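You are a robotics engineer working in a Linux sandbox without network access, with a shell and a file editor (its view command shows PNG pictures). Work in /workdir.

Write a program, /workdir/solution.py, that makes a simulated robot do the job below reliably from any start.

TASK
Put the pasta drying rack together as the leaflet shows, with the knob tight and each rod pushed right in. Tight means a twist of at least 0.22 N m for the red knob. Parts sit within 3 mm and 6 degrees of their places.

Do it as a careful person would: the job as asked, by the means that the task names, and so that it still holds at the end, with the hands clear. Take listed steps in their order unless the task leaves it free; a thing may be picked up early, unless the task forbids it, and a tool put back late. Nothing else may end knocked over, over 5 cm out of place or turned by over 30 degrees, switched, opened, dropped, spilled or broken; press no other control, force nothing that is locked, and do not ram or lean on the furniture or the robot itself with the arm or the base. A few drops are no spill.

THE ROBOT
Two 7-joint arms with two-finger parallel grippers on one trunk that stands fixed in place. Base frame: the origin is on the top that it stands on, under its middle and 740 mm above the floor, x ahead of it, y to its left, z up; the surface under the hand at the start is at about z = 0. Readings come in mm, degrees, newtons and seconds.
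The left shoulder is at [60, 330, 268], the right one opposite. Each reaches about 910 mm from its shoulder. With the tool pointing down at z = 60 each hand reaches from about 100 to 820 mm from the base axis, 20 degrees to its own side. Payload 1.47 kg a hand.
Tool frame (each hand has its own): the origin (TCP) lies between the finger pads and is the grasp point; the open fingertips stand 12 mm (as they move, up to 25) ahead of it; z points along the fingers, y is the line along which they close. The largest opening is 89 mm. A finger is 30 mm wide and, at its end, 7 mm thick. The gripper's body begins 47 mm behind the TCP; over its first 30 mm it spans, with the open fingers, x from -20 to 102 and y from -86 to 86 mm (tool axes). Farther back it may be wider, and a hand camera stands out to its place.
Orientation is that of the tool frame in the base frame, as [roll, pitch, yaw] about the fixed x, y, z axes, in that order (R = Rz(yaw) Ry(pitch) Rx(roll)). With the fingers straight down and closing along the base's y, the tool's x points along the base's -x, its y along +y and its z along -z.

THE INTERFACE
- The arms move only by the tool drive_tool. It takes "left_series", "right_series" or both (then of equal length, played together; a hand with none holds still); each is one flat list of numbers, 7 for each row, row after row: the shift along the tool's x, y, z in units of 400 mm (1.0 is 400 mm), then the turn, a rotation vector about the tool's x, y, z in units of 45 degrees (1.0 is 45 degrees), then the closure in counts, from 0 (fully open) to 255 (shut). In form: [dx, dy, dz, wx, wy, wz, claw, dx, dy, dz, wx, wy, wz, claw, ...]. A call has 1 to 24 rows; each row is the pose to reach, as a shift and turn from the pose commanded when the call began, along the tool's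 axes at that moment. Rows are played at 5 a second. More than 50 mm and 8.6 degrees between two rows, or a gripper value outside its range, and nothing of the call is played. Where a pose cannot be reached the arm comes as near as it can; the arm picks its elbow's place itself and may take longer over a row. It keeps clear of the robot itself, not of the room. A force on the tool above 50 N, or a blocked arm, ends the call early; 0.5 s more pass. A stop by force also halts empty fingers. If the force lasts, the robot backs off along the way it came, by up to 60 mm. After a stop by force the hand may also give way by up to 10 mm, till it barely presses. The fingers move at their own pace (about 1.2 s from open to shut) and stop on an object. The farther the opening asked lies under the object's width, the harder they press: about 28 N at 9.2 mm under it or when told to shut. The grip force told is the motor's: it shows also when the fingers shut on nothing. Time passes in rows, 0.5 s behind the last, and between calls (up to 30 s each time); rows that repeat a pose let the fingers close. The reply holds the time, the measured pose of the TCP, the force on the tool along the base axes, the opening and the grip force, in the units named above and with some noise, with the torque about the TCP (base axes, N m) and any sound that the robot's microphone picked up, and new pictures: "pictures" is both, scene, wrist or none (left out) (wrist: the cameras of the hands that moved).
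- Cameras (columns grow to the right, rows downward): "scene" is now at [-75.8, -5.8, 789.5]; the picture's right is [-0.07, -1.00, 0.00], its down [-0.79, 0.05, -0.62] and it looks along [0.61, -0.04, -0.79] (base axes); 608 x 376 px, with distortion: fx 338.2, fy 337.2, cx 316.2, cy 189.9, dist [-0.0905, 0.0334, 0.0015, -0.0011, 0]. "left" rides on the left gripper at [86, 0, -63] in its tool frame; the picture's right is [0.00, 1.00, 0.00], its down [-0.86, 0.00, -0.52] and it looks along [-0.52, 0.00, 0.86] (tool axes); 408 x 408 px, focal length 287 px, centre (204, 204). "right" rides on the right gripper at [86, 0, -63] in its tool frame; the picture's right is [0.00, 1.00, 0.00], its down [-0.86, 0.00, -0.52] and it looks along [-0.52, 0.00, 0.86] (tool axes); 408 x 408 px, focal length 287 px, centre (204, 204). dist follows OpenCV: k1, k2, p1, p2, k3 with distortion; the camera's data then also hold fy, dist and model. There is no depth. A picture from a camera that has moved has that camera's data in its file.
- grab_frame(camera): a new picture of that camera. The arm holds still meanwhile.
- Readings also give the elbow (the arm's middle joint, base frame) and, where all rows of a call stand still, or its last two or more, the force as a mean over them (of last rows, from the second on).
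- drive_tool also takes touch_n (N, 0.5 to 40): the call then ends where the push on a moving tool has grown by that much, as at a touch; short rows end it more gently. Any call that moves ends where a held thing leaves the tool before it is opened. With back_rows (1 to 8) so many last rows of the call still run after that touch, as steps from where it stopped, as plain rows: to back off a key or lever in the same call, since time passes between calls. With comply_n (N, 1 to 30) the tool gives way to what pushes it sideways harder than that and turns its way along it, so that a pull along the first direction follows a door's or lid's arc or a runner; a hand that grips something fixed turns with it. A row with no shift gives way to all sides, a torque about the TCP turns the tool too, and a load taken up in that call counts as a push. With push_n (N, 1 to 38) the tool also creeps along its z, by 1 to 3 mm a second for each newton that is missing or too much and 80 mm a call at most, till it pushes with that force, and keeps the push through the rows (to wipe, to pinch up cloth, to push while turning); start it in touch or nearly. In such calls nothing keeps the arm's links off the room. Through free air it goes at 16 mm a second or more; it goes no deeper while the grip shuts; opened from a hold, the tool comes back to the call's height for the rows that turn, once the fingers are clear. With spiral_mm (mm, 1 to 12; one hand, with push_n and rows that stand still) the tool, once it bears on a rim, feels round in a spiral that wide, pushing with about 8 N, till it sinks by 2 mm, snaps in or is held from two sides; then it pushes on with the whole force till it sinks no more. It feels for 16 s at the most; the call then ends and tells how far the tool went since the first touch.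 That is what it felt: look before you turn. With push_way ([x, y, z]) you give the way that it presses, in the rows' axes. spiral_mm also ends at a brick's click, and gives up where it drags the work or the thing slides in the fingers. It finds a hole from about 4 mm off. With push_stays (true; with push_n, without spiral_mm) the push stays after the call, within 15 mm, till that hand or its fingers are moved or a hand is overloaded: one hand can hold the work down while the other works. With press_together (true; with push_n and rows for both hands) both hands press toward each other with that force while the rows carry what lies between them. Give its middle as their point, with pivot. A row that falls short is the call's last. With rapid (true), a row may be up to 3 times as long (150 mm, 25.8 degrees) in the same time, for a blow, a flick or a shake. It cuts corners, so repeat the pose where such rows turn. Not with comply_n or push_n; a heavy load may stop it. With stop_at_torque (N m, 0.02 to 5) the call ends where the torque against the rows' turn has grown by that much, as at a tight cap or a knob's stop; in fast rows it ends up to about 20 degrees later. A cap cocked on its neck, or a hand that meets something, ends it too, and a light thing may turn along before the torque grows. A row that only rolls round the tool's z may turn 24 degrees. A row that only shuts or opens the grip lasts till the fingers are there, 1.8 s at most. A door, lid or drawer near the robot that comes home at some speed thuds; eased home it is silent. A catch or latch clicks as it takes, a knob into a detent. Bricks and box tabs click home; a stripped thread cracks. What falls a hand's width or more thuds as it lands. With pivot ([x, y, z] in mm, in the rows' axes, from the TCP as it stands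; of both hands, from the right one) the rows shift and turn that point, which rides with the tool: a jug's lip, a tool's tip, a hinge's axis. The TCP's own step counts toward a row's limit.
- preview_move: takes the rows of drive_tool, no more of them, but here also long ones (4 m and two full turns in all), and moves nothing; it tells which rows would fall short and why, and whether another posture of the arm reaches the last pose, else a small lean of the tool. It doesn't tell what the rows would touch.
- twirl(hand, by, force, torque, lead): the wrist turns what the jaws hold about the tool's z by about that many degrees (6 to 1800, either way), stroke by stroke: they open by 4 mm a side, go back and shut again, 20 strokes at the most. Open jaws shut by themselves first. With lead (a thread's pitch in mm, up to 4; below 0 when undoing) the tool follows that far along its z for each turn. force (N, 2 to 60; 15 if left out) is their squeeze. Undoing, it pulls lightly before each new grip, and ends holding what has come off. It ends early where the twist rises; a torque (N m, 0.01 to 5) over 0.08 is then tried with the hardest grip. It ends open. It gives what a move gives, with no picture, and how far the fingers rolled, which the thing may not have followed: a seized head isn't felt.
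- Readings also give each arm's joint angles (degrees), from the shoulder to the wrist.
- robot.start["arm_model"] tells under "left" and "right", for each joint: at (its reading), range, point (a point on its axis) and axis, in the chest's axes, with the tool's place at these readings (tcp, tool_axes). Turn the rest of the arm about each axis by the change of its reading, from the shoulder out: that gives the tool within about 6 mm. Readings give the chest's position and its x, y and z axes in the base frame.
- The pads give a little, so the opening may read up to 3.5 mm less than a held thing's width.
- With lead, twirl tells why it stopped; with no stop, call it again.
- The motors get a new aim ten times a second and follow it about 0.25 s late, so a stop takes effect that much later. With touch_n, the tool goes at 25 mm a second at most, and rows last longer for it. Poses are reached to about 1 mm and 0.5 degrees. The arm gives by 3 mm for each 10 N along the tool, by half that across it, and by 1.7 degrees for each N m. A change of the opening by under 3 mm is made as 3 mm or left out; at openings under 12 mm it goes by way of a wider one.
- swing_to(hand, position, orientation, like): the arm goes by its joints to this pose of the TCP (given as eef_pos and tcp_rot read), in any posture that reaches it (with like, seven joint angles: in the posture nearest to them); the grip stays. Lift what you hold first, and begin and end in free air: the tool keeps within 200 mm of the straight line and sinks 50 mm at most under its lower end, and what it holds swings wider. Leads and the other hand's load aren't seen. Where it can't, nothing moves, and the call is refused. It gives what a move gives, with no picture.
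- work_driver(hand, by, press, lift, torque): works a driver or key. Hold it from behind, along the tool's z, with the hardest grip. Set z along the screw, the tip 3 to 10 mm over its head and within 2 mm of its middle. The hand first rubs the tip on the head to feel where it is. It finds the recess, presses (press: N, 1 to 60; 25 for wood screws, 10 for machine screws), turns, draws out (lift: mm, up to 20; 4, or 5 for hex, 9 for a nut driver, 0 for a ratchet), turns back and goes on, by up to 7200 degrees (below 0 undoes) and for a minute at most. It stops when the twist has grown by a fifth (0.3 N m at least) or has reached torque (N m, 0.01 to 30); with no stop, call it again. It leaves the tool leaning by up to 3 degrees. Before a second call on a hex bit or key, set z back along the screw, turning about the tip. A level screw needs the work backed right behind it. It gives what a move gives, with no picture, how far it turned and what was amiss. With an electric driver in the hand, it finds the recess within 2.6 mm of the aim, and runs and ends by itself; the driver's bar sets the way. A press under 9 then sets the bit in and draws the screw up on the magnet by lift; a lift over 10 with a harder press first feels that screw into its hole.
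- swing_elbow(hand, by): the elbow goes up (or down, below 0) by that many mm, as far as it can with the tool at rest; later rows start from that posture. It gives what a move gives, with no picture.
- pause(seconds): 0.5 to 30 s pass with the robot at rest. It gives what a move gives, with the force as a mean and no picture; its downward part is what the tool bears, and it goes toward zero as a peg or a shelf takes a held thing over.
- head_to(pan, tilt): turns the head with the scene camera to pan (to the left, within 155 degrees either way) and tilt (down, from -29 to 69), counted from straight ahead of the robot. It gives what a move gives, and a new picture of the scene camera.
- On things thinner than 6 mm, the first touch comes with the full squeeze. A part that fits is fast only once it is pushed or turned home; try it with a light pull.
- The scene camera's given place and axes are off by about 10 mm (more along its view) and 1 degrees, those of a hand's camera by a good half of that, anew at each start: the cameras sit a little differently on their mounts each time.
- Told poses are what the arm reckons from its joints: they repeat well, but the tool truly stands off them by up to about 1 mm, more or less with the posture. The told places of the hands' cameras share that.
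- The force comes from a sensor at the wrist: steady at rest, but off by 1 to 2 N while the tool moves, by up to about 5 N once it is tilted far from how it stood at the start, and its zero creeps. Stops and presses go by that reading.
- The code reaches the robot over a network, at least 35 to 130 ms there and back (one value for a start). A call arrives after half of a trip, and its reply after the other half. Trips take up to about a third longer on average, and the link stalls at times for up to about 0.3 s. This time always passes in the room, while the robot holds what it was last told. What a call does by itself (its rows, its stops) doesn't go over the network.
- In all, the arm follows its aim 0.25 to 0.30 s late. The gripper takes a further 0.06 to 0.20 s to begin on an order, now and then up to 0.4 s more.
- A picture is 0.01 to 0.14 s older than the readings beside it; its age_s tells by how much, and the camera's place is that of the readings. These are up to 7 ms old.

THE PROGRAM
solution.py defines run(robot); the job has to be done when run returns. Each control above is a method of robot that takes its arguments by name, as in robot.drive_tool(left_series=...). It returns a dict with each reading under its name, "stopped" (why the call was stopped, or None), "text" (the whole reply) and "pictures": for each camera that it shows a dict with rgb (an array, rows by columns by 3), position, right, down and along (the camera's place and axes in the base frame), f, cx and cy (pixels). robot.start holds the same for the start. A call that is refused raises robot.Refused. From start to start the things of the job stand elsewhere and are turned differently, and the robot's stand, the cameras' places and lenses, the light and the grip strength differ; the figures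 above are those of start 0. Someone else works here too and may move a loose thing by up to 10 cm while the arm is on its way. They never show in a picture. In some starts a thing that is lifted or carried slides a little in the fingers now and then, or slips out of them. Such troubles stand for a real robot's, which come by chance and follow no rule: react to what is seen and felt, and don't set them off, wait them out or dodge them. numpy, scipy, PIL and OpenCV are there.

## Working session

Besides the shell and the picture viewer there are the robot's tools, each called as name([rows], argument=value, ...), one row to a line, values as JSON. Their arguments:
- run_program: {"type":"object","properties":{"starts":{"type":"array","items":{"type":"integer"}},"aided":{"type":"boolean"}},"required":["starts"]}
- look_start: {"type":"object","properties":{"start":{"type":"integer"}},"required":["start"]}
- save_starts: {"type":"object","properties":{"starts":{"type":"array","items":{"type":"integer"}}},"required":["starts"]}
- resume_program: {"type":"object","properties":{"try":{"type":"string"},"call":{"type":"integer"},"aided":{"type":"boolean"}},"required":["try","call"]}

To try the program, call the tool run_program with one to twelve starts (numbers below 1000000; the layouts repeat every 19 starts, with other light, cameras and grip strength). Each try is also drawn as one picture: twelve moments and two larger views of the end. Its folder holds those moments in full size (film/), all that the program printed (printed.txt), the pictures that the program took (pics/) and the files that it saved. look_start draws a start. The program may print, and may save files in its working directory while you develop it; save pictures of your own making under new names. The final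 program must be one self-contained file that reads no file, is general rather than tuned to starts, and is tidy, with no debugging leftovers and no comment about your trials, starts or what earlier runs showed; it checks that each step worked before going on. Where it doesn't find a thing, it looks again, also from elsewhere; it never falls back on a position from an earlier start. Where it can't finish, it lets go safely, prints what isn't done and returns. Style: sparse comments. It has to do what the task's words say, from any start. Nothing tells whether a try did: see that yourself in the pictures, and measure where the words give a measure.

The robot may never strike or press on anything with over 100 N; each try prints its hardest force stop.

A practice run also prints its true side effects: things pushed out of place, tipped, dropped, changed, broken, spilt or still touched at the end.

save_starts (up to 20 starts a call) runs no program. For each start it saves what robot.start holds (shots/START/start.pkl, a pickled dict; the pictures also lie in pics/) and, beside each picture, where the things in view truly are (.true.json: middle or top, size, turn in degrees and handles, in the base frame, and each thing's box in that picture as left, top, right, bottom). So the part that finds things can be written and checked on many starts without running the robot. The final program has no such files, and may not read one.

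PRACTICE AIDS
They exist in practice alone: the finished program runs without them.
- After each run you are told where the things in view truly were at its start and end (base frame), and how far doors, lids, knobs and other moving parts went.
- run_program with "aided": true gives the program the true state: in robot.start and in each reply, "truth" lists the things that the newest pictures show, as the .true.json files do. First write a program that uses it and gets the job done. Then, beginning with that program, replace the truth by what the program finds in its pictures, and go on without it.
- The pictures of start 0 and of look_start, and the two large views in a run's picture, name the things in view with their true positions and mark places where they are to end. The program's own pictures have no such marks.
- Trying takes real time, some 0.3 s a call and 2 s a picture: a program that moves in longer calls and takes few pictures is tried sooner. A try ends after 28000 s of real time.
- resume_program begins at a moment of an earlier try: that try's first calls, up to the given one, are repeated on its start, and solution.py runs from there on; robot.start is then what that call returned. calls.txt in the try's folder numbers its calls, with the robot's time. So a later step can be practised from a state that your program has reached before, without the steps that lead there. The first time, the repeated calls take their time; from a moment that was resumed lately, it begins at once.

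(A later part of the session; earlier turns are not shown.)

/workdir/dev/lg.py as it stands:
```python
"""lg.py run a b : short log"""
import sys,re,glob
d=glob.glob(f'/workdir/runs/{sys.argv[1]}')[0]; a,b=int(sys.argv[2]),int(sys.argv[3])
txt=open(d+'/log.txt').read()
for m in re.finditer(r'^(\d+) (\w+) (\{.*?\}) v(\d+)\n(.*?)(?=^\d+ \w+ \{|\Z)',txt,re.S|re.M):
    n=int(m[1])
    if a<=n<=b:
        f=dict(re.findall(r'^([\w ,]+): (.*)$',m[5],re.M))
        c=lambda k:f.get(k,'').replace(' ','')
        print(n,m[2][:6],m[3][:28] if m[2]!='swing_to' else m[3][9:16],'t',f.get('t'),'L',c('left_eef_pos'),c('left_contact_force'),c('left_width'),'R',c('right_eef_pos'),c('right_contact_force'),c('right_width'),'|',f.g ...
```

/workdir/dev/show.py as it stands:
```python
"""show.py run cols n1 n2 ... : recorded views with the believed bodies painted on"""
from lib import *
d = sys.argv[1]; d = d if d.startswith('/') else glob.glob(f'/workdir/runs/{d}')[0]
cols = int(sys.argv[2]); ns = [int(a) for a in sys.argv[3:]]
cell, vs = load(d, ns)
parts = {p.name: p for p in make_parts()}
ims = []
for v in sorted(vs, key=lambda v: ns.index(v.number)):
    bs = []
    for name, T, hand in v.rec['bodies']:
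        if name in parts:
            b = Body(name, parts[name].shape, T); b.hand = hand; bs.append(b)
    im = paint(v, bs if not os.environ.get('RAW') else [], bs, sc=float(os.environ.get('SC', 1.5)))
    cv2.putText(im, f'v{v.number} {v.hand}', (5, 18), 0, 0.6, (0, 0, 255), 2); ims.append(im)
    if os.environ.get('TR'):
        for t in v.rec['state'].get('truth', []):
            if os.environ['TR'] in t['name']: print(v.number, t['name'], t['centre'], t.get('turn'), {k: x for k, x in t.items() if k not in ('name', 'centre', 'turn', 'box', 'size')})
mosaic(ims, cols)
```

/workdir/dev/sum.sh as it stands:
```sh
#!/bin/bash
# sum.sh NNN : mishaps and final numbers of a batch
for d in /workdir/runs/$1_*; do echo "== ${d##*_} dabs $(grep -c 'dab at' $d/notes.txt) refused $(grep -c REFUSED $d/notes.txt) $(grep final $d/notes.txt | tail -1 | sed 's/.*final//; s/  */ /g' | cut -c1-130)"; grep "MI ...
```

run_program(starts=[109,110,111,112,113,114,115,116,117,118,119,146])

```text
start 109: the program ran to its end; ended at 1484 s after 761 calls; force stops 0; side effects: none; picture: runs/058_start109/film.png
truly, at the start (base frame, mm): notched foot middle [493.0, -77.0, 12.0], turned -161.0 degrees; arched foot middle [388.0, -380.0, 22.0], turned 90.0 degrees; rack post middle [464.0, -361.0, 35.0], turned -180.0 degrees; pale hub middle [553.0, -534.0, 29.0], turned 81.0 degrees; drying rod middle [649.0, 173.0, 27.0], turned -2.0 degrees; drying rod middle [611.0, 174.0, 27.0], turned -2.0 degrees; drying rod middle [573.0, 176.0, 27.0], turned -2.0 degrees; drying rod middle [535.0, 177.0, 27.0], turned -2.0 degrees; red collar middle [430.0, -192.0, 18.0], turned -101.0 degrees; dark hub middle [553.0, -375.0, 29.0], turned 90.0 degrees; drying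 rod middle [497.0, 178.0, 27.0], turned -2.0 degrees; drying rod middle [459.0, 180.0, 27.0], turned -2.0 degrees; drying rod middle [421.0, 181.0, 27.0], turned -2.0 degrees; drying rod middle [383.0, 183.0, 27.0], turned -2.0 degrees; brass washer middle [638.0, -420.0, 19.0], turned 90.0 degrees; red knob middle [645.0, -357.0, 26.0], turned -159.0 degrees
truly, at the end (base frame, mm): notched foot middle [458.0, -68.0, 12.0], turned -139.0 degrees; arched foot middle [458.0, -68.0, 12.0], turned -48.0 degrees; rack post middle [458.0, -68.0, 135.0], turned 131.0 degrees; pale hub middle [458.0, -68.0, 180.0], turned 132.0 degrees; drying rod middle [398.0, -1.0, 172.0], turned -136.0 degrees; drying rod middle [519.0, -134.0, 172.0], turned -138.0 degrees; drying rod middle [392.0, -128.0, 172.0], turned -46.0 degrees; drying rod middle [525.0, -8.0, 172.0], turned -56.0 degrees; dark hub middle [459.0, -68.0, 234.0], turned 132.0 degrees; drying rod middle [463.0, 22.0, 225.0], turned -12.0 degrees; drying rod middle [455.0, -158.0, 226.0], turned -1.0 degrees; drying rod middle [369.0, -63.0, 225.0], turned -91.0 degrees; drying rod middle [548.0, -73.0, 225.0], turned -101.0 degrees; brass washer middle [459.0, -68.0, 254.0], turned 105.0 degrees; red knob middle [458.0, -68.0, 271.0], turned -141.0 degrees
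The rack is together, with the knob tight and all eight rods pushed in.

start 110: the program ran to its end; ended at 1442 s after 752 calls; force stops 0; side effects: none; picture: runs/058_start110/film.png
truly, at the start (base frame, mm): notched foot middle [595.0, -10.0, 12.0], turned -2.0 degrees; arched foot middle [390.0, -386.0, 22.0], turned 91.0 degrees; rack post middle [465.0, -367.0, 35.0], turned -179.0 degrees; pale hub middle [569.0, -519.0, 29.0], turned -25.0 degrees; drying rod middle [646.0, 222.0, 27.0], turned 3.0 degrees; drying rod middle [608.0, 220.0, 27.0], turned 3.0 degrees; drying rod middle [570.0, 218.0, 27.0], turned 3.0 degrees; drying rod middle [532.0, 216.0, 27.0], turned 3.0 degrees; red collar middle [661.0, -274.0, 18.0], turned -23.0 degrees; dark hub middle [555.0, -379.0, 29.0], turned 91.0 degrees; drying rod middle [494.0, 214.0, 27.0], turned 3.0 degrees; drying rod middle [457.0, 212.0, 27.0], turned 3.0 degrees; drying rod middle [419.0, 210.0, 27.0], turned 3.0 degrees; drying rod middle [381.0, 208.0, 27.0], turned 3.0 degrees; brass washer middle [640.0, -423.0, 19.0], turned 91.0 degrees; red knob middle [639.0, -333.0, 26.0], turned 91.0 degrees
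truly, at the end (base frame, mm): notched foot middle [477.0, -42.0, 12.0], turned 46.0 degrees; arched foot middle [476.0, -42.0, 12.0], turned 137.0 degrees; rack post middle [476.0, -42.0, 135.0], turned 136.0 degrees; pale hub middle [476.0, -42.0, 180.0], turned -42.0 degrees; drying rod middle [536.0, 26.0, 172.0], turned -44.0 degrees; drying rod middle [416.0, -108.0, 172.0], turned -40.0 degrees; drying rod middle [410.0, 19.0, 172.0], turned -130.0 degrees; drying rod middle [543.0, -102.0, 172.0], turned -132.0 degrees; dark hub middle [476.0, -42.0, 234.0], turned 136.0 degrees; drying rod middle [476.0, 48.0, 226.0], turned -172.0 degrees; drying rod middle [478.0, -131.0, 226.0], turned 3.0 degrees; drying rod middle [386.0, -42.0, 225.0], turned -87.0 degrees; drying rod middle [566.0, -41.0, 226.0], turned -98.0 degrees; brass washer middle [477.0, -42.0, 254.0], turned -163.0 degrees; red knob middle [476.0, -42.0, 271.0], turned 5.0 degrees; rod board middle [512.0, 255.0, 14.0], turned 93.0 degrees
The rack is together, with the knob tight and all eight rods pushed in.

start 111: the program ran to its end; ended at 1547 s after 772 calls; force stops 0; side effects: none; picture: runs/058_start111/film.png
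truly, at the start (base frame, mm): notched foot middle [516.0, 71.0, 12.0], turned 37.0 degrees; arched foot middle [338.0, -230.0, 22.0], turned 90.0 degrees; rack post middle [414.0, -211.0, 35.0], turned -180.0 degrees; pale hub middle [530.0, -379.0, 29.0], turned -17.0 degrees; drying rod middle [604.0, 352.0, 27.0], turned -1.0 degrees; drying rod middle [566.0, 352.0, 27.0], turned -1.0 degrees; drying rod middle [528.0, 353.0, 27.0], turned -1.0 degrees; drying rod middle [490.0, 354.0, 27.0], turned -1.0 degrees; red collar middle [605.0, -124.0, 18.0], turned 90.0 degrees; dark hub middle [503.0, -225.0, 29.0], turned 90.0 degrees; drying rod middle [452.0, 354.0, 27.0], turned -1.0 degrees; drying rod middle [414.0, 355.0, 27.0], turned -1.0 degrees; drying rod middle [376.0, 355.0, 27.0], turned -1.0 degrees; drying rod middle [338.0, 356.0, 27.0], turned -1.0 degrees; brass washer middle [588.0, -270.0, 19.0], turned 90.0 degrees; red knob middle [618.0, -180.0, 26.0], turned 86.0 degrees
truly, at the end (base frame, mm): notched foot middle [474.0, 87.0, 12.0], turned 44.0 degrees; arched foot middle [474.0, 87.0, 12.0], turned -46.0 degrees; rack post middle [474.0, 88.0, 135.0], turned 133.0 degrees; pale hub middle [474.0, 88.0, 180.0], turned 45.0 degrees; drying rod middle [410.0, 151.0, 172.0], turned -126.0 degrees; drying rod middle [538.0, 24.0, 172.0], turned -137.0 degrees; drying rod middle [410.0, 25.0, 172.0], turned -44.0 degrees; drying rod middle [538.0, 150.0, 172.0], turned -54.0 degrees; red collar middle [474.0, 88.0, 207.0], turned 135.0 degrees; dark hub middle [474.0, 88.0, 234.0], turned 134.0 degrees; drying rod middle [474.0, 177.0, 225.0], turned -8.0 degrees; drying rod middle [472.0, -2.0, 225.0], turned 1.0 degrees; drying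 rod middle [384.0, 88.0, 225.0], turned 81.0 degrees; drying rod middle [563.0, 85.0, 226.0], turned 97.0 degrees; brass washer middle [474.0, 87.0, 254.0], turned 162.0 degrees; red knob middle [474.0, 88.0, 271.0], turned 79.0 degrees
The rack is together, with the knob tight and all eight rods pushed in.

start 112: the program ran to its end; ended at 1481 s after 784 calls; force stops 0; side effects: none; picture: runs/058_start112/film.png
truly, at the start (base frame, mm): notched foot middle [523.0, -30.0, 12.0], turned 10.0 degrees; arched foot middle [388.0, -330.0, 22.0], turned 90.0 degrees; rack post middle [464.0, -311.0, 35.0], turned -180.0 degrees; pale hub middle [553.0, -435.0, 29.0], turned 90.0 degrees; drying rod middle [660.0, 270.0, 27.0], turned 2.0 degrees; drying rod middle [622.0, 268.0, 27.0], turned 2.0 degrees; drying rod middle [584.0, 267.0, 27.0], turned 2.0 degrees; drying rod middle [546.0, 266.0, 27.0], turned 2.0 degrees; red collar middle [663.0, -147.0, 18.0], turned -104.0 degrees; dark hub middle [553.0, -325.0, 29.0], turned 90.0 degrees; drying rod middle [508.0, 265.0, 27.0], turned 2.0 degrees; drying rod middle [470.0, 263.0, 27.0], turned 2.0 degrees; drying rod middle [432.0, 262.0, 27.0], turned 2.0 degrees; drying rod middle [394.0, 261.0, 27.0], turned 2.0 degrees; brass washer middle [638.0, -370.0, 19.0], turned 90.0 degrees; red knob middle [655.0, -274.0, 26.0], turned 102.0 degrees
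truly, at the end (base frame, mm): notched foot middle [481.0, 10.0, 12.0], turned 44.0 degrees; arched foot middle [481.0, 10.0, 12.0], turned -46.0 degrees; rack post middle [481.0, 10.0, 135.0], turned 134.0 degrees; pale hub middle [481.0, 10.0, 180.0], turned 44.0 degrees; drying rod middle [544.0, -53.0, 172.0], turned -135.0 degrees; drying rod middle [418.0, 75.0, 172.0], turned -134.0 degrees; drying rod middle [544.0, 74.0, 172.0], turned -47.0 degrees; drying rod middle [417.0, -53.0, 172.0], turned -37.0 degrees; dark hub middle [481.0, 10.0, 234.0], turned 134.0 degrees; drying rod middle [483.0, 100.0, 225.0], turned -174.0 degrees; drying rod middle [480.0, -80.0, 225.0], turned 1.0 degrees; drying rod middle [391.0, 11.0, 225.0], turned -83.0 degrees; drying rod middle [570.0, 8.0, 225.0], turned -99.0 degrees; brass washer middle [481.0, 10.0, 254.0], turned 117.0 degrees; red knob middle [481.0, 10.0, 271.0], turned 146.0 degrees; hub board middle [513.0, -310.0, 18.0], turned 90.0 degrees
The rack is together, with the knob tight and all eight rods pushed in.

start 113: the program ran to its end; ended at 1355 s after 702 calls; force stops 0; side effects: none; picture: runs/058_start113/film.png
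truly, at the start (base frame, mm): notched foot middle [526.0, -1.0, 12.0], turned -14.0 degrees; arched foot middle [388.0, -280.0, 22.0], turned 90.0 degrees; rack post middle [464.0, -261.0, 35.0], turned -180.0 degrees; pale hub middle [553.0, -385.0, 29.0], turned 90.0 degrees; drying rod middle [627.0, 252.0, 27.0], turned 1.0 degrees; drying rod middle [589.0, 252.0, 27.0], turned 1.0 degrees; drying rod middle [551.0, 251.0, 27.0], turned 1.0 degrees; drying rod middle [513.0, 251.0, 27.0], turned 1.0 degrees; red collar middle [384.0, -126.0, 18.0], turned -29.0 degrees; dark hub middle [553.0, -275.0, 29.0], turned 90.0 degrees; drying rod middle [475.0, 250.0, 27.0], turned 1.0 degrees; drying rod middle [437.0, 250.0, 27.0], turned 1.0 degrees; drying rod middle [399.0, 249.0, 27.0], turned 1.0 degrees; drying rod middle [361.0, 249.0, 27.0], turned 1.0 degrees; brass washer middle [638.0, -320.0, 19.0], turned 90.0 degrees; red knob middle [660.0, -260.0, 26.0], turned -2.0 degrees
truly, at the end (base frame, mm): notched foot middle [480.0, 13.0, 12.0], turned -45.0 degrees; arched foot middle [480.0, 13.0, 12.0], turned -135.0 degrees; rack post middle [480.0, 13.0, 135.0], turned 134.0 degrees; pale hub middle [480.0, 13.0, 180.0], turned 136.0 degrees; drying rod middle [542.0, 78.0, 172.0], turned -46.0 degrees; drying rod middle [418.0, -52.0, 172.0], turned -35.0 degrees; drying rod middle [415.0, 75.0, 172.0], turned -125.0 degrees; drying rod middle [545.0, -49.0, 172.0], turned -134.0 degrees; dark hub middle [480.0, 13.0, 234.0], turned 135.0 degrees; drying rod middle [479.0, 102.0, 225.0], turned -7.0 degrees; drying rod middle [482.0, -77.0, 225.0], turned 4.0 degrees; drying rod middle [390.0, 11.0, 226.0], turned -82.0 degrees; drying rod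 middle [570.0, 15.0, 225.0], turned -90.0 degrees; brass washer middle [480.0, 12.0, 254.0], turned 44.0 degrees; red knob middle [480.0, 13.0, 271.0], turned 7.0 degrees; rod board middle [494.0, 290.0, 14.0], turned 91.0 degrees
The rack is together, with the knob tight and all eight rods pushed in.

start 114: the program ran to its end; ended at 1740 s after 871 calls; force stops 0; side effects: none; picture: runs/058_start114/film.png
truly, at the start (base frame, mm): notched foot middle [548.0, 57.0, 12.0], turned -29.0 degrees; arched foot middle [388.0, -280.0, 22.0], turned 90.0 degrees; rack post middle [464.0, -261.0, 35.0], turned -180.0 degrees; pale hub middle [553.0, -450.0, 26.0], turned -148.0 degrees; drying rod middle [648.0, 327.0, 27.0], turned -3.0 degrees; drying rod middle [611.0, 329.0, 27.0], turned -3.0 degrees; drying rod middle [573.0, 331.0, 27.0], turned -3.0 degrees; drying rod middle [535.0, 332.0, 27.0], turned -3.0 degrees; red collar middle [639.0, -407.0, 18.0], turned -35.0 degrees; dark hub middle [553.0, -275.0, 29.0], turned 90.0 degrees; drying rod middle [497.0, 334.0, 27.0], turned -3.0 degrees; drying rod middle [459.0, 336.0, 27.0], turned -3.0 degrees; drying rod middle [421.0, 337.0, 27.0], turned -3.0 degrees; drying rod middle [383.0, 339.0, 27.0], turned -3.0 degrees; brass washer middle [638.0, -320.0, 19.0], turned 90.0 degrees; red knob middle [644.0, -267.0, 26.0], turned 100.0 degrees
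truly, at the end (base frame, mm): notched foot middle [480.0, 38.0, 12.0], turned -46.0 degrees; arched foot middle [480.0, 38.0, 12.0], turned -135.0 degrees; rack post middle [480.0, 38.0, 135.0], turned 134.0 degrees; pale hub middle [480.0, 38.0, 180.0], turned -136.0 degrees; drying rod middle [544.0, 101.0, 172.0], turned -47.0 degrees; drying rod middle [416.0, -25.0, 172.0], turned -43.0 degrees; drying rod middle [417.0, 102.0, 172.0], turned -133.0 degrees; drying rod middle [543.0, -26.0, 172.0], turned -137.0 degrees; red collar middle [480.0, 38.0, 207.0], turned 44.0 degrees; dark hub middle [480.0, 38.0, 234.0], turned -46.0 degrees; drying rod middle [479.0, -51.0, 225.0], turned 0.0 degrees; drying rod middle [483.0, 128.0, 225.0], turned -173.0 degrees; drying rod middle [570.0, 37.0, 225.0], turned -93.0 degrees; drying rod middle [391.0, 41.0, 225.0], turned -90.0 degrees; brass washer middle [480.0, 39.0, 254.0], turned -48.0 degrees; red knob middle [480.0, 38.0, 271.0], turned 31.0 degrees
The rack is together, with the knob tight and all eight rods pushed in.

start 115: the program ran to its end; ended at 1473 s after 759 calls; force stops 0; side effects: none; picture: runs/058_start115/film.png
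truly, at the start (base frame, mm): notched foot middle [556.0, 123.0, 12.0], turned 179.0 degrees; arched foot middle [388.0, -280.0, 22.0], turned 90.0 degrees; rack post middle [464.0, -261.0, 35.0], turned -180.0 degrees; pale hub middle [539.0, -394.0, 29.0], turned -5.0 degrees; drying rod middle [660.0, 313.0, 27.0], turned 2.0 degrees; drying rod middle [622.0, 312.0, 27.0], turned 2.0 degrees; drying rod middle [584.0, 310.0, 27.0], turned 2.0 degrees; drying rod middle [546.0, 309.0, 27.0], turned 2.0 degrees; red collar middle [490.0, -86.0, 18.0], turned -114.0 degrees; dark hub middle [553.0, -275.0, 29.0], turned 90.0 degrees; drying rod middle [508.0, 307.0, 27.0], turned 2.0 degrees; drying rod middle [470.0, 306.0, 27.0], turned 2.0 degrees; drying rod middle [432.0, 305.0, 27.0], turned 2.0 degrees; drying rod middle [394.0, 303.0, 27.0], turned 2.0 degrees; brass washer middle [638.0, -320.0, 19.0], turned 90.0 degrees; red knob middle [659.0, -193.0, 26.0], turned 0.0 degrees
truly, at the end (base frame, mm): notched foot middle [482.0, 39.0, 12.0], turned 135.0 degrees; arched foot middle [483.0, 39.0, 12.0], turned -135.0 degrees; rack post middle [482.0, 39.0, 135.0], turned 135.0 degrees; pale hub middle [482.0, 39.0, 180.0], turned -43.0 degrees; drying rod middle [548.0, -23.0, 172.0], turned -142.0 degrees; drying rod middle [417.0, 101.0, 172.0], turned -132.0 degrees; drying rod middle [544.0, 104.0, 172.0], turned -52.0 degrees; drying rod middle [421.0, -27.0, 172.0], turned -40.0 degrees; red collar middle [482.0, 39.0, 207.0], turned -134.0 degrees; dark hub middle [482.0, 39.0, 234.0], turned 137.0 degrees; drying rod middle [481.0, 128.0, 225.0], turned -171.0 degrees; drying rod middle [484.0, -51.0, 225.0], turned 2.0 degrees; drying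 rod middle [392.0, 38.0, 226.0], turned -87.0 degrees; drying rod middle [572.0, 40.0, 226.0], turned 99.0 degrees; brass washer middle [482.0, 39.0, 254.0], turned 136.0 degrees; red knob middle [482.0, 39.0, 271.0], turned -33.0 degrees
The rack is together, with the knob tight and all eight rods pushed in.

start 116: the program ran to its end; ended at 1347 s after 697 calls; force stops 0; side effects: none; picture: runs/058_start116/film.png
truly, at the start (base frame, mm): notched foot middle [548.0, 68.0, 12.0], turned -8.0 degrees; arched foot middle [388.0, -280.0, 22.0], turned 90.0 degrees; rack post middle [464.0, -261.0, 35.0], turned -180.0 degrees; pale hub middle [553.0, -385.0, 29.0], turned 90.0 degrees; drying rod middle [654.0, 342.0, 27.0], turned 7.0 degrees; drying rod middle [616.0, 338.0, 27.0], turned 7.0 degrees; drying rod middle [578.0, 333.0, 27.0], turned 7.0 degrees; drying rod middle [541.0, 329.0, 27.0], turned 7.0 degrees; red collar middle [656.0, -388.0, 18.0], turned 136.0 degrees; dark hub middle [553.0, -275.0, 29.0], turned 90.0 degrees; drying rod middle [503.0, 324.0, 27.0], turned 7.0 degrees; drying rod middle [465.0, 320.0, 27.0], turned 7.0 degrees; drying rod middle [427.0, 315.0, 27.0], turned 7.0 degrees; drying rod middle [390.0, 311.0, 27.0], turned 7.0 degrees; brass washer middle [638.0, -320.0, 19.0], turned 90.0 degrees; red knob middle [663.0, -199.0, 26.0], turned -129.0 degrees
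truly, at the end (base frame, mm): notched foot middle [475.0, 35.0, 12.0], turned -46.0 degrees; arched foot middle [475.0, 35.0, 12.0], turned -136.0 degrees; rack post middle [475.0, 35.0, 135.0], turned 133.0 degrees; pale hub middle [475.0, 35.0, 180.0], turned 134.0 degrees; drying rod middle [538.0, 98.0, 172.0], turned -47.0 degrees; drying rod middle [411.0, -28.0, 172.0], turned -37.0 degrees; drying rod middle [411.0, 98.0, 172.0], turned -126.0 degrees; drying rod middle [538.0, -29.0, 171.0], turned -135.0 degrees; dark hub middle [475.0, 35.0, 234.0], turned 134.0 degrees; drying rod middle [476.0, 124.0, 225.0], turned -9.0 degrees; drying rod middle [473.0, -55.0, 225.0], turned 2.0 degrees; drying rod middle [385.0, 37.0, 225.0], turned -83.0 degrees; drying rod middle [564.0, 33.0, 226.0], turned -93.0 degrees; brass washer middle [475.0, 35.0, 254.0], turned 164.0 degrees; red knob middle [475.0, 35.0, 271.0], turned 165.0 degrees; rod board middle [516.0, 366.0, 14.0], turned 97.0 degrees
The rack is together, with the knob tight and all eight rods pushed in.

start 117: the program ran to its end; ended at 1964 s after 789 calls; force stops 0; side effects: pr rod4 on the floor; picture: runs/058_start117/film.png
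truly, at the start (base frame, mm): notched foot middle [485.0, 21.0, 12.0], turned 163.0 degrees; arched foot middle [388.0, -280.0, 22.0], turned 90.0 degrees; rack post middle [464.0, -261.0, 35.0], turned -180.0 degrees; pale hub middle [570.0, -401.0, 29.0], turned 85.0 degrees; drying rod middle [645.0, 297.0, 27.0], turned 2.0 degrees; drying rod middle [607.0, 296.0, 27.0], turned 2.0 degrees; drying rod middle [569.0, 295.0, 27.0], turned 2.0 degrees; drying rod middle [531.0, 293.0, 27.0], turned 2.0 degrees; red collar middle [390.0, -102.0, 18.0], turned -63.0 degrees; dark hub middle [553.0, -275.0, 29.0], turned 90.0 degrees; drying rod middle [493.0, 292.0, 27.0], turned 2.0 degrees; drying rod middle [455.0, 291.0, 27.0], turned 2.0 degrees; drying rod middle [417.0, 290.0, 27.0], turned 2.0 degrees; drying rod middle [379.0, 288.0, 27.0], turned 2.0 degrees; brass washer middle [638.0, -320.0, 19.0], turned 90.0 degrees; red knob middle [660.0, -198.0, 26.0], turned -36.0 degrees
truly, at the end (base frame, mm): notched foot middle [486.0, 35.0, 12.0], turned 136.0 degrees; arched foot middle [486.0, 35.0, 12.0], turned -133.0 degrees; rack post middle [486.0, 35.0, 135.0], turned 135.0 degrees; pale hub middle [486.0, 35.0, 180.0], turned 137.0 degrees; drying rod middle [547.0, 100.0, 172.0], turned -45.0 degrees; drying rod middle [425.0, -31.0, 172.0], turned -41.0 degrees; drying rod middle [422.0, 97.0, 172.0], turned -132.0 degrees; dark hub middle [486.0, 35.0, 234.0], turned 136.0 degrees; drying rod middle [492.0, 292.0, 27.0], turned 2.0 degrees; drying rod middle [454.0, 291.0, 27.0], turned 2.0 degrees; drying rod middle [416.0, 290.0, 27.0], turned 2.0 degrees; drying rod middle [378.0, 288.0, 27.0], turned 2.0 degrees; brass washer middle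 [486.0, 35.0, 254.0], turned 48.0 degrees; red knob middle [486.0, 35.0, 271.0], turned -78.0 degrees; rod board middle [511.0, 333.0, 14.0], turned 92.0 degrees; hub board middle [513.0, -260.0, 18.0], turned 90.0 degrees
Stopped, because the rod 4 was not found. Not done: putting in rod 4, putting in rod 5, putting in rod 6, putting in rod 7, putting in rod 8, making sure that all rods are right in.

start 118: the program ran to its end; ended at 1555 s after 769 calls; force stops 0; side effects: none; picture: runs/058_start118/film.png
truly, at the start (base frame, mm): notched foot middle [518.0, -67.0, 12.0], turned 143.0 degrees; arched foot middle [388.0, -380.0, 22.0], turned 90.0 degrees; rack post middle [464.0, -361.0, 35.0], turned -180.0 degrees; pale hub middle [583.0, -546.0, 27.0], turned 100.0 degrees; drying rod middle [632.0, 209.0, 27.0], turned -2.0 degrees; drying rod middle [594.0, 211.0, 27.0], turned -2.0 degrees; drying rod middle [556.0, 212.0, 27.0], turned -2.0 degrees; drying rod middle [518.0, 213.0, 27.0], turned -2.0 degrees; red collar middle [524.0, -188.0, 18.0], turned 87.0 degrees; dark hub middle [553.0, -375.0, 29.0], turned 90.0 degrees; drying rod middle [480.0, 214.0, 27.0], turned -2.0 degrees; drying rod middle [442.0, 216.0, 27.0], turned -2.0 degrees; drying rod middle [404.0, 217.0, 27.0], turned -2.0 degrees; drying rod middle [366.0, 218.0, 27.0], turned -2.0 degrees; brass washer middle [638.0, -420.0, 19.0], turned 90.0 degrees; red knob middle [633.0, -295.0, 26.0], turned -48.0 degrees
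truly, at the end (base frame, mm): notched foot middle [474.0, -38.0, 12.0], turned 133.0 degrees; arched foot middle [474.0, -38.0, 12.0], turned 43.0 degrees; rack post middle [474.0, -38.0, 135.0], turned 133.0 degrees; pale hub middle [474.0, -38.0, 180.0], turned 133.0 degrees; drying rod middle [539.0, 23.0, 172.0], turned -54.0 degrees; drying rod middle [408.0, -99.0, 172.0], turned -46.0 degrees; drying rod middle [414.0, 28.0, 172.0], turned -135.0 degrees; drying rod middle [535.0, -104.0, 172.0], turned -138.0 degrees; dark hub middle [474.0, -39.0, 234.0], turned 133.0 degrees; drying rod middle [477.0, 51.0, 226.0], turned -10.0 degrees; drying rod middle [472.0, -128.0, 225.0], turned 6.0 degrees; drying rod middle [385.0, -36.0, 225.0], turned -90.0 degrees; drying rod middle [564.0, -42.0, 226.0], turned -100.0 degrees; brass washer middle [474.0, -38.0, 254.0], turned 42.0 degrees; red knob middle [474.0, -38.0, 271.0], turned -65.0 degrees; rod board middle [501.0, 254.0, 14.0], turned 88.0 degrees
The rack is together, with the knob tight and all eight rods pushed in.

start 119: the program ran to its end; ended at 1575 s after 783 calls; force stops 0; side effects: none; picture: runs/058_start119/film.png
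truly, at the start (base frame, mm): notched foot middle [562.0, 13.0, 12.0], turned -14.0 degrees; arched foot middle [388.0, -280.0, 22.0], turned 90.0 degrees; rack post middle [464.0, -261.0, 35.0], turned -180.0 degrees; pale hub middle [580.0, -431.0, 29.0], turned 29.0 degrees; drying rod middle [645.0, 265.0, 27.0], turned 4.0 degrees; drying rod middle [607.0, 262.0, 27.0], turned 4.0 degrees; drying rod middle [569.0, 259.0, 27.0], turned 4.0 degrees; drying rod middle [532.0, 256.0, 27.0], turned 4.0 degrees; red collar middle [537.0, -130.0, 18.0], turned 155.0 degrees; dark hub middle [553.0, -275.0, 29.0], turned 90.0 degrees; drying rod middle [494.0, 253.0, 27.0], turned 4.0 degrees; drying rod middle [456.0, 251.0, 27.0], turned 4.0 degrees; drying rod middle [418.0, 248.0, 27.0], turned 4.0 degrees; drying rod middle [380.0, 245.0, 27.0], turned 4.0 degrees; brass washer middle [638.0, -320.0, 19.0], turned 90.0 degrees; red knob middle [651.0, -240.0, 26.0], turned -31.0 degrees
truly, at the end (base frame, mm): notched foot middle [509.0, 15.0, 12.0], turned -47.0 degrees; arched foot middle [509.0, 15.0, 12.0], turned -136.0 degrees; rack post middle [508.0, 15.0, 135.0], turned 133.0 degrees; pale hub middle [508.0, 15.0, 180.0], turned 43.0 degrees; drying rod middle [573.0, 77.0, 172.0], turned -48.0 degrees; drying rod middle [444.0, -48.0, 172.0], turned -44.0 degrees; drying rod middle [447.0, 80.0, 172.0], turned -134.0 degrees; drying rod middle [570.0, -50.0, 172.0], turned -139.0 degrees; red collar middle [508.0, 15.0, 207.0], turned 43.0 degrees; dark hub middle [508.0, 15.0, 234.0], turned 133.0 degrees; drying rod middle [510.0, 105.0, 225.0], turned -173.0 degrees; drying rod middle [507.0, -74.0, 225.0], turned 0.0 degrees; drying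 rod middle [419.0, 17.0, 226.0], turned -83.0 degrees; drying rod middle [598.0, 14.0, 225.0], turned -93.0 degrees; brass washer middle [508.0, 15.0, 254.0], turned 46.0 degrees; red knob middle [508.0, 15.0, 271.0], turned -75.0 degrees
The rack is together, with the knob tight and all eight rods pushed in.

start 146: the program ran to its end; ended at 1467 s after 730 calls; force stops 0; side effects: none; picture: runs/058_start146/film.png
truly, at the start (base frame, mm): notched foot middle [465.0, -29.0, 12.0], turned -112.0 degrees; arched foot middle [614.0, -348.0, 22.0], turned 135.0 degrees; rack post middle [654.0, -281.0, 35.0], turned -135.0 degrees; pale hub middle [875.0, -304.0, 29.0], turned 1.0 degrees; drying rod middle [381.0, 229.0, 27.0], turned 45.0 degrees; drying rod middle [354.0, 202.0, 27.0], turned 45.0 degrees; drying rod middle [327.0, 175.0, 27.0], turned 45.0 degrees; drying rod middle [300.0, 148.0, 27.0], turned 45.0 degrees; red collar middle [686.0, -3.0, 14.0], turned -87.0 degrees; dark hub middle [727.0, -228.0, 29.0], turned 135.0 degrees; drying rod middle [273.0, 122.0, 27.0], turned 45.0 degrees; drying rod middle [246.0, 95.0, 27.0], turned 45.0 degrees; drying rod middle [219.0, 68.0, 27.0], turned 45.0 degrees; drying rod middle [192.0, 41.0, 27.0], turned 45.0 degrees; brass washer middle [819.0, -199.0, 19.0], turned 135.0 degrees; red knob middle [755.0, -136.0, 26.0], turned 135.0 degrees
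truly, at the end (base frame, mm): notched foot middle [508.0, -4.0, 12.0], turned -91.0 degrees; arched foot middle [508.0, -4.0, 12.0], turned 180.0 degrees; rack post middle [508.0, -4.0, 135.0], turned 89.0 degrees; pale hub middle [508.0, -4.0, 180.0], turned 91.0 degrees; drying rod middle [508.0, 86.0, 172.0], turned -178.0 degrees; drying rod middle [418.0, -4.0, 172.0], turned -88.0 degrees; drying rod middle [598.0, -3.0, 171.0], turned -98.0 degrees; drying rod middle [443.0, -66.0, 225.0], turned -44.0 degrees; dark hub middle [508.0, -4.0, 234.0], turned -90.0 degrees; drying rod middle [573.0, 59.0, 226.0], turned -54.0 degrees; drying rod middle [447.0, 61.0, 225.0], turned -135.0 degrees; drying rod middle [570.0, -69.0, 225.0], turned 52.0 degrees; drying rod middle [508.0, -94.0, 172.0], turned 172.0 degrees; brass washer middle [508.0, -3.0, 254.0], turned -140.0 degrees; red knob middle [508.0, -4.0, 271.0], turned 120.0 degrees; pasta rack leaflet middle [228.0, -243.0, 133.0], turned 129.0 degrees
The rack is together, with the knob tight and all eight rods pushed in.
```

```bash
cd /workdir; dev/sum.sh 058 | awk '!/find rod 4 at.* 0.00/' | head -50; awk '/== 14 /{f=1} f' runs/058_start117/notes.txt | head -24 | cut -c1-200
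```

```text
== start109 dabs 1 refused 0  proud [1.13 1.1 0.78 1.05 1.16 0.93 0.96 1.18] askew [-1.01 0.17 -0.74 -0.81 -0.45 0.38 -0.57 -0.64]
== start110 dabs 1 refused 0  proud [1.3 0.89 1.29 1.54 0.79 0.56 0.93 0.94] askew [ 0.15 -0.77 -0.99 -0.09 -0.72 0.56 -0.41 -1.11]
== start111 dabs 0 refused 0  proud [0.7 0.62 1.07 0.4 0.66 1.01 0.66 0.63] askew [ 0.86 -0.01 -0.99 -0.86 0.62 -0.78 0.53 -1.2 ]
[193 v60] touched on the way None [ 0.57 -0.01  0.41 -0.01 -0.13 -0.12]
[194 v60] MISHAP Failed('the dark hub lost') | None | take < lower_on < fit_part < build
[202 v64] find dark hub at [ 503.34 -225.22    0.  ] 0.79 [ 464.96 -260.15    9.22] [0. 0. 1.]
== start112 dabs 0 refused 0  proud [0.76 1.36 0.95 1. 0.93 0.94 0.99 1. ] askew [ 0.01 -1.11 0.47 0.21 -0.76 0.51 0.38 -0.53]
[156 v50] MISHAP Failed('the collar lost') | left the tool | check_hold < act < _drop_act < play < drive < slide < slide_clear < c
[166 v54] find collar at [ 485.03 -139.52    0.  ] 0.88 [ 485.33 -142.29    8.31] [0.01 0.   1.  ]
[271 v86] MISHAP Failed('the knob lost') | left the tool | check_hold < act < _drop_act < play < drive < slide < slide_clear < car
[281 v90] find knob at [ 551.79 -193.91    0.  ] 0.81 [ 555.47 -116.16   -0.25] [-0.  0.  1.]
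== start113 dabs 0 refused 0  proud [1.14 0.88 1.41 1.22 0.93 0.92 0.66 0.91] askew [ 0.82 0.59 0.58 0.37 -0.16 0.7 0.38 0.77]
== start114 dabs 1 refused 0  proud [0.84 0.87 1.05 0.7 0.98 0.95 0.89 1.06] askew [ 0.71 -0.07 0.68 -0.94 0.57 -0.7 -0.03 -0.83]
[123 v41] MISHAP Failed('the pale hub lost') | left the tool | check_hold < act < _drop_act < play < drive < slide < slide_clear <
[134 v45] find pale hub at [ 526.28 -340.73    0.  ] 0.85 [ 536.56 -384.4     9.99] [0. 0. 1.]
[180 v58] MISHAP Failed('the collar lost') | left the tool | check_hold < act < _drop_act < play < drive < slide < take < lower_on
[190 v62] find collar at [ 638.87 -404.58    0.  ] 0.86 [ 632.93 -408.69    9.06] [0.01 0.   1.  ]
[232 v75] touched on the way None [ 0.29  0.25 -0.17  0.07 -0.02 -0.2 ]
[233 v75] MISHAP Failed('the dark hub lost') | None | take < lower_on < fit_part < build
[242 v79] find dark hub at [ 552.88 -273.27    0.  ] 0.84 [ 501.59 -221.25    9.83] [ 0. -0.  1.]
== start115 dabs 0 refused 0  proud [1.05 1.05 1.03 1.09 0.92 0.81 1.27 1. ] askew [-0.79 -1.15 -0.54 0.43 -0.69 -0.05 -0.76 -0.81]
[425 v136] MISHAP Failed('the rod 4 lost') | None | take < insert < fit_rod < build
[433 v140] find rod 4 at [545.08 308.13   0.  ] 0.81 [545.4  322.9   27.46] [-0.03  1.   -0.  ]
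== start116 dabs 0 refused 0  proud [1.07 1.04 1.09 0.79 1.02 1.13 1.12 1.01] askew [ 0.66 -0.29 0.7 0.4 0.51 0.85 0.33 0.49]
== start117 dabs 1 refused 0 
[457 v139] MISHAP Failed('the rod 4 lost') | left the tool | check_hold < act < _drop_act < swing < follow < team_up < insert < fi
[467 v143] find rod 4 at [677.51 272.2    0.  ] 0.84 [574.27 338.83  38.41] [1.   0.03 0.  ]
[475 v147] find rod 4 at [ 609.06 -137.27   -0.28] 0.68 [ 371.69 -155.84   37.82] [0.02 1.   0.02]
[508 v163] MISHAP Failed('the rod 4 was not found') | None | find_again < find_part < recover < build
[537 v175] find rod 4 at [575.34 431.73   0.03] 0.66 [681.24 273.94  38.15] [-0.03  1.    0.03]
[559 v185] MISHAP Failed('the rod 4 was not found') | None | find_again < find_part < recover < build
[570 v189] find rod 4 at [682.95 273.63   0.  ] 0.65 [570.43 337.28  38.24] [ 0.95  0.09 -0.31]
[583 v195] find rod 4 at [591.31 162.2   -0.12] 0.75 [364.76 316.41  19.78] [-0.03  1.   -0.  ]
[599 v203] find rod 4 at [ 409.41 -149.1    -0.3 ] 0.60 [ 344.08 -168.03   13.91] [-0.  1. -0.]
[607 v207] find rod 4 at [391.66 150.37  -0.13] 0.61 [342.89 258.02  10.96] [-0.03  1.    0.  ]
[623 v213] MISHAP Failed('the rod 4 was not found') | None | find_again < find_part < recover < build
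[632 v217] find rod 4 at [347.4  261.12  -0.  ] 0.74 [348.   270.24  -0.23] [-0.02  1.    0.04]
[656 v227] find rod 4 at [575.34 431.73   0.03] 0.61 [578.23 261.19  22.54] [1.   0.06 0.04]
[678 v237] MISHAP Failed('the rod 4 was not found') | None | find_again < find_part < recover < build
[687 v241] find rod 4 at [578.47 260.55   0.  ] 0.72 [572.65 338.14  32.62] [ 1.    0.04 -0.04]
[701 v247] find rod 4 at [591.31 162.2   -0.12] 0.67 [367.43 352.09  35.47] [-0.07  1.   -0.03]
[731 v261] MISHAP Failed('the rod 4 was not found') | None | find_again < find_part < recover < build
[740 v265] find rod 4 at [371.78 346.52   0.  ] 0.73 [563.23 252.85  33.48] [ 0.99  0.01 -0.11]
[753 v271] find rod 4 at [591.31 162.2   -0.12] 0.60 [792.6  -28.45   7.75] [ 0.7   0.71 -0.06]
[787 v284] MISHAP Failed('the rod 4 was not found') | None | find_again < find_part < recover < build
== start118 dabs 0 refused 0  proud [1.04 0.95 0.9 1.28 1.18 1.07 0.91 0.87] askew [ 0.75 -1.04 -0.69 -0.76 0.66 0.41 0.32 -0.56]
== start119 dabs 0 refused 0  proud [0.71 0.99 0.83 0.73 0.97 0.68 0.68 0.91] askew [ 0.41 0.94 0.15 -0.48 0.47 0.19 0.51 0.86]
== start146 dabs 1 refused 0  proud [0.5 0.92 1.03 0.51 0.54 1.04 0.87 0.84] askew [-0.51 -0.24 -0.37 0.08 -0.16 -0.16 -0.23 -0.7 ]
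[446 v136] == 14 putting in rod 4 t=902 real=1802 cpu=168 rss=248
[449 v137] take rod 4: left cost 3.3 w10 tilt 20 seen 0.86 [-0.78  0.24  0.1  -0.04 -0.01 -0.06]
[452 v138]  between the fingers 0.85 [ 0.02 -0.17 -0.03  0.08  0.   -0.13]
[455 v139]  width 10.1 in hand 0.74 0.71 [-0.15  0.17  0.74 -0.16  1.57 -0.02]
[456 v139]  carried to [474.  248.1 101.3]
[457 v139]    ! swing_to heard: thud, thud
[457 v139]    ! swing_to stopped (left hand): the held thing left the tool; the commanded pose is now the measured one
[457 v139] MISHAP Failed('the rod 4 is not where it should be') | stopped (left hand): the held thing left the tool; the commanded pose is now the measured one | check_hold < act < _drop_act < swing <
[457 v139] == 14 putting in rod 4 t=919 real=1826 cpu=172 rss=248
[458 v139]    ! drive_tool heard: thud
[463 v141]    0.75/0.75/905: notc 0.84 arch 0.82 post 0.67 pale 0.73 dark 0.79 coll 0.69 wash 0.65 knob 0.59 [-0.21  0.46  0.04 -0.06 -0.    0.21]
[467 v143] find rod 4 at [677.51 272.2    0.  ] 0.84 [574.27 338.83  38.41] [1.   0.03 0.  ]
[471 v145]  closely 0.51 [-0.33  0.63  0.25  0.07  0.26  0.02]
[475 v147] find rod 4 at [ 609.06 -137.27   -0.28] 0.68 [ 371.69 -155.84   37.82] [0.02 1.   0.02]
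[479 v149]  closely 0.41 [ 5.92 -9.31  5.46 -0.98  0.42  1.11]
[483 v151] find rod 4 at [591.31 162.2   -0.12] 0.00
[487 v153] find rod 4 at [ 625.02 -406.8    -0.43] 0.00
[491 v155] find rod 4 at [575.34 431.73   0.03] 0.00
[495 v157] find rod 4 at [ 409.41 -149.1    -0.3 ] 0.00
[499 v159] find rod 4 at [391.66 150.37  -0.13] 0.00
[504 v161] find rod 4 at [ 425.37 -418.63   -0.45] 0.00
[508 v163] find rod 4 at [375.69 419.9    0.01] 0.00
[508 v163] MISHAP Failed('the rod 4 was not found') | None | find_again < find_part < recover < build
[508 v163] == 14 putting in rod 4 t=1073 real=2041 cpu=251 rss=316
```

```bash
cd /workdir/dev; cat carry.py | head -60; cat slips.py | head -40; python3 lg.py 058_start117 456 458 | cut -c1-260
```

```text
"""laden swings: height, length, speed"""
import re, glob, sys, numpy as np
np.set_printoptions(precision=0, suppress=True, linewidth=200)
R = []
for d in sorted(sum((glob.glob(f'/workdir/runs/{p}') for p in sys.argv[1:]), [])):
    t = open(d + '/log.txt').read(); notes = open(d + '/notes.txt').read()
    blocks = {int(b.split()[0]): b for b in re.split(r'\n(?=\d+ [a-z_]+ \{)', t)}
    for m in re.finditer(r'\[(\d+) v\d+\] take (.*?): (\w+) cost.*?\n.*?\n(?:.*grazed.*\n)?\[(\d+) v\d+\]  width', notes):
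        h, n = m[3], int(m[4]); pos = lambda b: np.array(eval(re.search(h + r'_eef_pos: (\[.*\])', b)[1]))
        P = [pos(blocks[n - 1])]; dt = []; tl = float(re.search(r'\nt: ([\d.]+)', blocks[n - 1])[1])
        for k in range(n + 1, n + 30):
            b = blocks[k]
            if 'grab_frame' in b[:20]: break
            tt = float(re.search(r'\nt: ([\d.]+)', b)[1])
            if h + '_eef_pos' in b and np.linalg.norm(pos(b) - P[-1]) > 3: P.append(pos(b)); dt.append(tt - tl)
            tl = tt
        P = np.array(P); R.append((m[2][:3], d[-2:], P, dt))
for kind in dict.fromkeys(r[0] for r in R):
    S = [r for r in R if r[0] == kind]
    L = [np.linalg.norm(np.diff(r[2], axis=0), axis=1).sum() for r in S]
    print(kind, len(S), 'zmax', np.percentile([r[2][:, 2].max() for r in S], (10, 50, 90, 100)), 'length', np.percentile(L, (10, 50, 90, 100)), 'xmax', np.percentile([r[2][1:, 0].max() for r in S if len(r[2]) > 1], (10, 50, 90, 100)), 'moves', np.percentile([len(r[3]) for r in S], (50, 90)), 'time', np.percentile([sum(r[3]) for r in S], (10, 50, 90)))
if 1:
    for r in [r for r in R if r[0] == 'rod'][:16]: print(r[1], *r[2], np.array(r[3]) * 10)
"""where and how parts slipped out"""
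import re, glob, sys, numpy as np
np.set_printoptions(precision=0, suppress=True)
for d in sorted(sum((glob.glob(f'/workdir/runs/{p}') for p in sys.argv[1:]), [])):
    try: t = open(d + '/log.txt').read(); notes = open(d + '/notes.txt').read()
    except OSError: continue
    if 'DROPPING' in notes: continue
    blocks = re.split(r'\n(?=\d+ [a-z_]+ \{)', t)
    for i, b in enumerate(blocks):
        m = re.search(r'\((left|right) hand\): the held thing left', b)
        if not m: continue
        h = m.group(1); n = int(b.split()[0])
        def pos(b):
            m = re.search(h + r'_eef_pos: (\[.*\])', b); return np.array(eval(m.group(1))) if m else None
        prev = [x for x in blocks[:i] if pos(x) is not None]
        what = re.search(rf'\[{n} v\d+\] MISHAP Failed\(.the (.*?) is not', notes); what = what.group(1) if what else '?'
        f = [l for l in notes[notes.find(f'[{n} v'):].split('\n') if f'find {what} at' in l][:9]; f = next((l for l in f if not l.endswith(' 0.00')), None)
        goal = re.search(r"'position': (\[.*?\])", b)
        print(d[-11:], n, f'{what:12}', b.split()[1][:5], 'from', pos(prev[-1]), 'at', pos(b), 'goal', np.array(eval(goal.group(1))) if goal else '', 'found', re.search(r'\d\.\d\d (\[.*?\])', f[f.index('] ', 20):]).group(1) if f else None)
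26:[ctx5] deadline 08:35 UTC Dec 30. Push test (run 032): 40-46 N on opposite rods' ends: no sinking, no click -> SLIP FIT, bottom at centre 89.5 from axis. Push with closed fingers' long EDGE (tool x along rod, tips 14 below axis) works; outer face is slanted
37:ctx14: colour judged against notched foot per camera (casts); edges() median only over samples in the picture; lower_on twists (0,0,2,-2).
456 drive_ {} t 914.0 L [474.0,248.1,101.3] [0.7,0.7,-0.2] 10.1 R [475.3,-13.3,306.9] [-0.3,-0.3,-0.9] 48.0 |  
457 swing_ 'left', t 919.2 L [677.2,281.8,186.1] [0.4,0.0,1.9] 0.0 R [475.4,-13.3,306.9] [-0.5,-0.2,-0.9] 48.0 |  thud, thud
458 drive_ {} t 920.7 L [676.0,281.6,183.3] [0.5,0.3,0.1] 14.0 R [475.3,-13.3,306.9] [-0.5,0.2,-0.9] 48.0 |  thud
```

```bash
cd /workdir/dev; export OMP_NUM_THREADS=1; python3 slips.py '04[789]*' '05[68]*' '03[5678]*' '043*' | cut -c1-150; python3 carry.py '056*' '058*' | cut -c1-220 | head -18; RAW=1 SC=1.3 python3 show.py 058_start117 3 0 141 142
```

```text
036_start37 362 rod 2        swing from [298. -20. 422.] at [367. -81. 190.] goal [367. -81. 185.] found [ 489.08 -204.83   13.52]
038_start50 40 notched foot drive from [470.  36.  27.] at [470.  36.  67.] goal  found [437.11  13.9    0.28]
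038_start50 133 pale hub     drive from [ 601. -448.   59.] at [ 601. -448.   99.] goal  found [ 597.72 -449.44    6.02]
038_start51 569 rod 7        swing from [220.  22. 284.] at [417. -56. 296.] goal [ 524. -152.  285.] found [405.34  26.11  15.47]
038_start53 432 rod 4        drive from [532. 224.  47.] at [532. 224.  87.] goal  found [533.33 215.17  26.78]
038_start56 41 notched foot swing from [483.   9.  68.] at [475.  42.  71.] goal [473.  46.  72.] found [522.85   1.16   0.02]
043_start58 139 pale hub     drive from [ 539. -393.   63.] at [ 538. -393.  102.] goal  found [ 543.29 -391.14   10.9 ]
043_start59 125 pale hub     drive from [ 554. -384.  104.] at [ 554. -384.  102.] goal  found [ 556.76 -386.97   10.1 ]
043_start59 183 collar       swing from [ 656. -388.  197.] at [510.   2. 320.] goal [474.  34. 337.] found [673.05 173.44   0.18]
043_start59 649 rod 7        swing from [313.  42. 242.] at [354. 157. 280.] goal [349. 303. 330.] found [370.98 108.92  11.11]
043_start63 234 knob         swing from [ 666. -257.   86.] at [ 658. -213.  114.] goal [476.  33. 344.] found None
047_start69 130 pale hub     drive from [ 601. -450.  100.] at [ 543. -324.  116.] goal  found [ 561.13 -369.68    9.78]
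047_start69 219 dark hub     drive from [ 553. -276.  102.] at [ 459. -134.  117.] goal  found [ 460.27 -131.32    8.94]
048_start77 256 knob         drive from [ 660. -194.   86.] at [ 660. -194.   86.] goal  found [ 661.44 -193.22    9.43]
048_start78 632 rod 8        drive from [391. 294.  44.] at [390. 294.  79.] goal  found [388.07 318.3   26.28]
048_start79 184 dark hub     drive from [ 554. -274.  102.] at [ 553. -274.  101.] goal  found [ 553.49 -275.75    8.48]
048_start85 124 pale hub     drive from [ 558. -402.   62.] at [ 559. -401.  102.] goal  found [ 558.75 -398.44   10.43]
49_start108 194 dark hub     drive from [ 726. -228.  100.] at [ 616. -137.  116.] goal  found [ 657.07 -171.27    9.39]
049_start87 253 dark hub     swing from [480. -36. 277.] at [496.  20. 313.] goal [473. 135. 360.] found [492.28  -6.46   9.81]
049_start87 605 rod 6        drive from [440. 402.  44.] at [439. 402.  84.] goal  found [446.64 429.58  28.87]
56_start101 476 rod 4        drive from [518. 335.  47.] at [518. 335.  87.] goal  found [518.84 326.91  27.65]
56_start102 160 collar       drive from [ 669. -420.   76.] at [ 492. -124.  115.] goal  found [ 510.71 -144.83    8.46]
56_start102 657 rod 8        swing from [604. 391. 282.] at [642. 259. 280.] goal [630.  55. 241.] found [596.08 295.05  27.54]
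56_start103 58 arched foot  swing from [ 386. -368.   93.] at [ 429. -341.  143.] goal [ 430. -341.  143.] found [ 400.76 -306.18    9.39]
58_start112 156 collar       drive from [ 662. -147.   77.] at [ 486. -140.   92.] goal  found [ 485.33 -142.29    8.31]
58_start112 271 knob         drive from [ 655. -274.   85.] at [ 551. -193.   96.] goal  found [ 555.47 -116.16   -0.25]
58_start114 123 pale hub     drive from [ 553. -456.   98.] at [ 526. -348.  112.] goal  found [ 536.56 -384.4     9.99]
58_start114 180 collar       drive from [ 639. -405.   37.] at [ 639. -405.   77.] goal  found [ 632.93 -408.69    9.06]
58_start117 457 rod 4        swing from [474. 248. 101.] at [677. 282. 186.] goal [708. 293. 215.] found [574.27 338.83  38.41]
not 24 zmax [72. 73. 73. 74.] length [ 28.  51.  84. 122.] xmax [443. 450. 506. 509.] moves [1. 1.] time [2. 2. 3.]
arc 25 zmax [133. 173. 174. 194.] length [339. 360. 425. 442.] xmax [444. 455. 510. 525.] moves [3. 3.] time [ 7.  9. 11.]
pos 24 zmax [262. 264. 344. 345.] length [405. 421. 445. 453.] xmax [483. 488. 524. 579.] moves [4. 4.] time [12. 18. 21.]
pal 25 zmax [360. 361. 386. 401.] length [603. 623. 728. 764.] xmax [475. 481. 525. 608.] moves [3. 3.] time [ 8.  9. 12.]
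col 27 zmax [267. 337. 417. 422.] length [346. 380. 648. 660.] xmax [477. 485. 552. 621.] moves [3. 4.] time [6. 7. 9.]
dar 24 zmax [361. 400. 401. 401.] length [530. 581. 605. 607.] xmax [474. 480. 519. 622.] moves [3. 4.] time [ 9. 10. 12.]
was 24 zmax [329. 330. 331. 397.] length [560. 588. 605. 611.] xmax [474. 481. 520. 688.] moves [3. 3.] time [7. 8. 9.]
kno 25 zmax [342. 344. 345. 347.] length [466. 526. 545. 570.] xmax [474. 486. 539. 636.] moves [3. 3.] time [7. 7. 8.]
rod 190 zmax [188. 245. 374. 676.] length [ 225.  536.  900. 2355.] xmax [424. 487. 663. 794.] moves [4. 5.] time [ 7. 10. 18.]
00 [644. 281.  84.] [511. 238.  99.] [608. 143. 190.] [26. 56.]
00 [605. 278.  82.] [510. 236.  98.] [409. 141. 311.] [333. -18. 229.] [395. -96. 189.] [22. 67. 51. 15.]
00 [569. 241.  84.] [511. 204.  99.] [511. 204. 178.] [394. 132. 189.] [18. 38. 49.]
00 [530. 263.  88.] [513. 229. 103.] [511. 203. 178.] [527.  94. 302.] [564. -33. 435.] [628. -80. 276.] [628. -80. 196.] [15. 79. 36. 26. 11. 18.]
00 [494. 237.  84.] [494. 205.  98.] [502. 174. 245.] [16. 50.]
00 [456. 234.  83.] [456. 226.  88.] [456. 225. 208.] [455. 225. 369.] [ 498. -145.  316.] [ 498. -146.  236.] [14. 23. 20. 24. 11.]
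00 [418. 231.  84.] [418. 230. 164.] [417. 231. 244.] [346.  21. 242.] [49. 19. 22.]
00 [378. 262.  83.] [377. 239.  99.] [618. 359. 212.] [668.  28. 243.] [16. 62. 29.]
01 [632. 312.  83.] [484. 223.  97.] [587. 153. 188.] [28. 55.]
```

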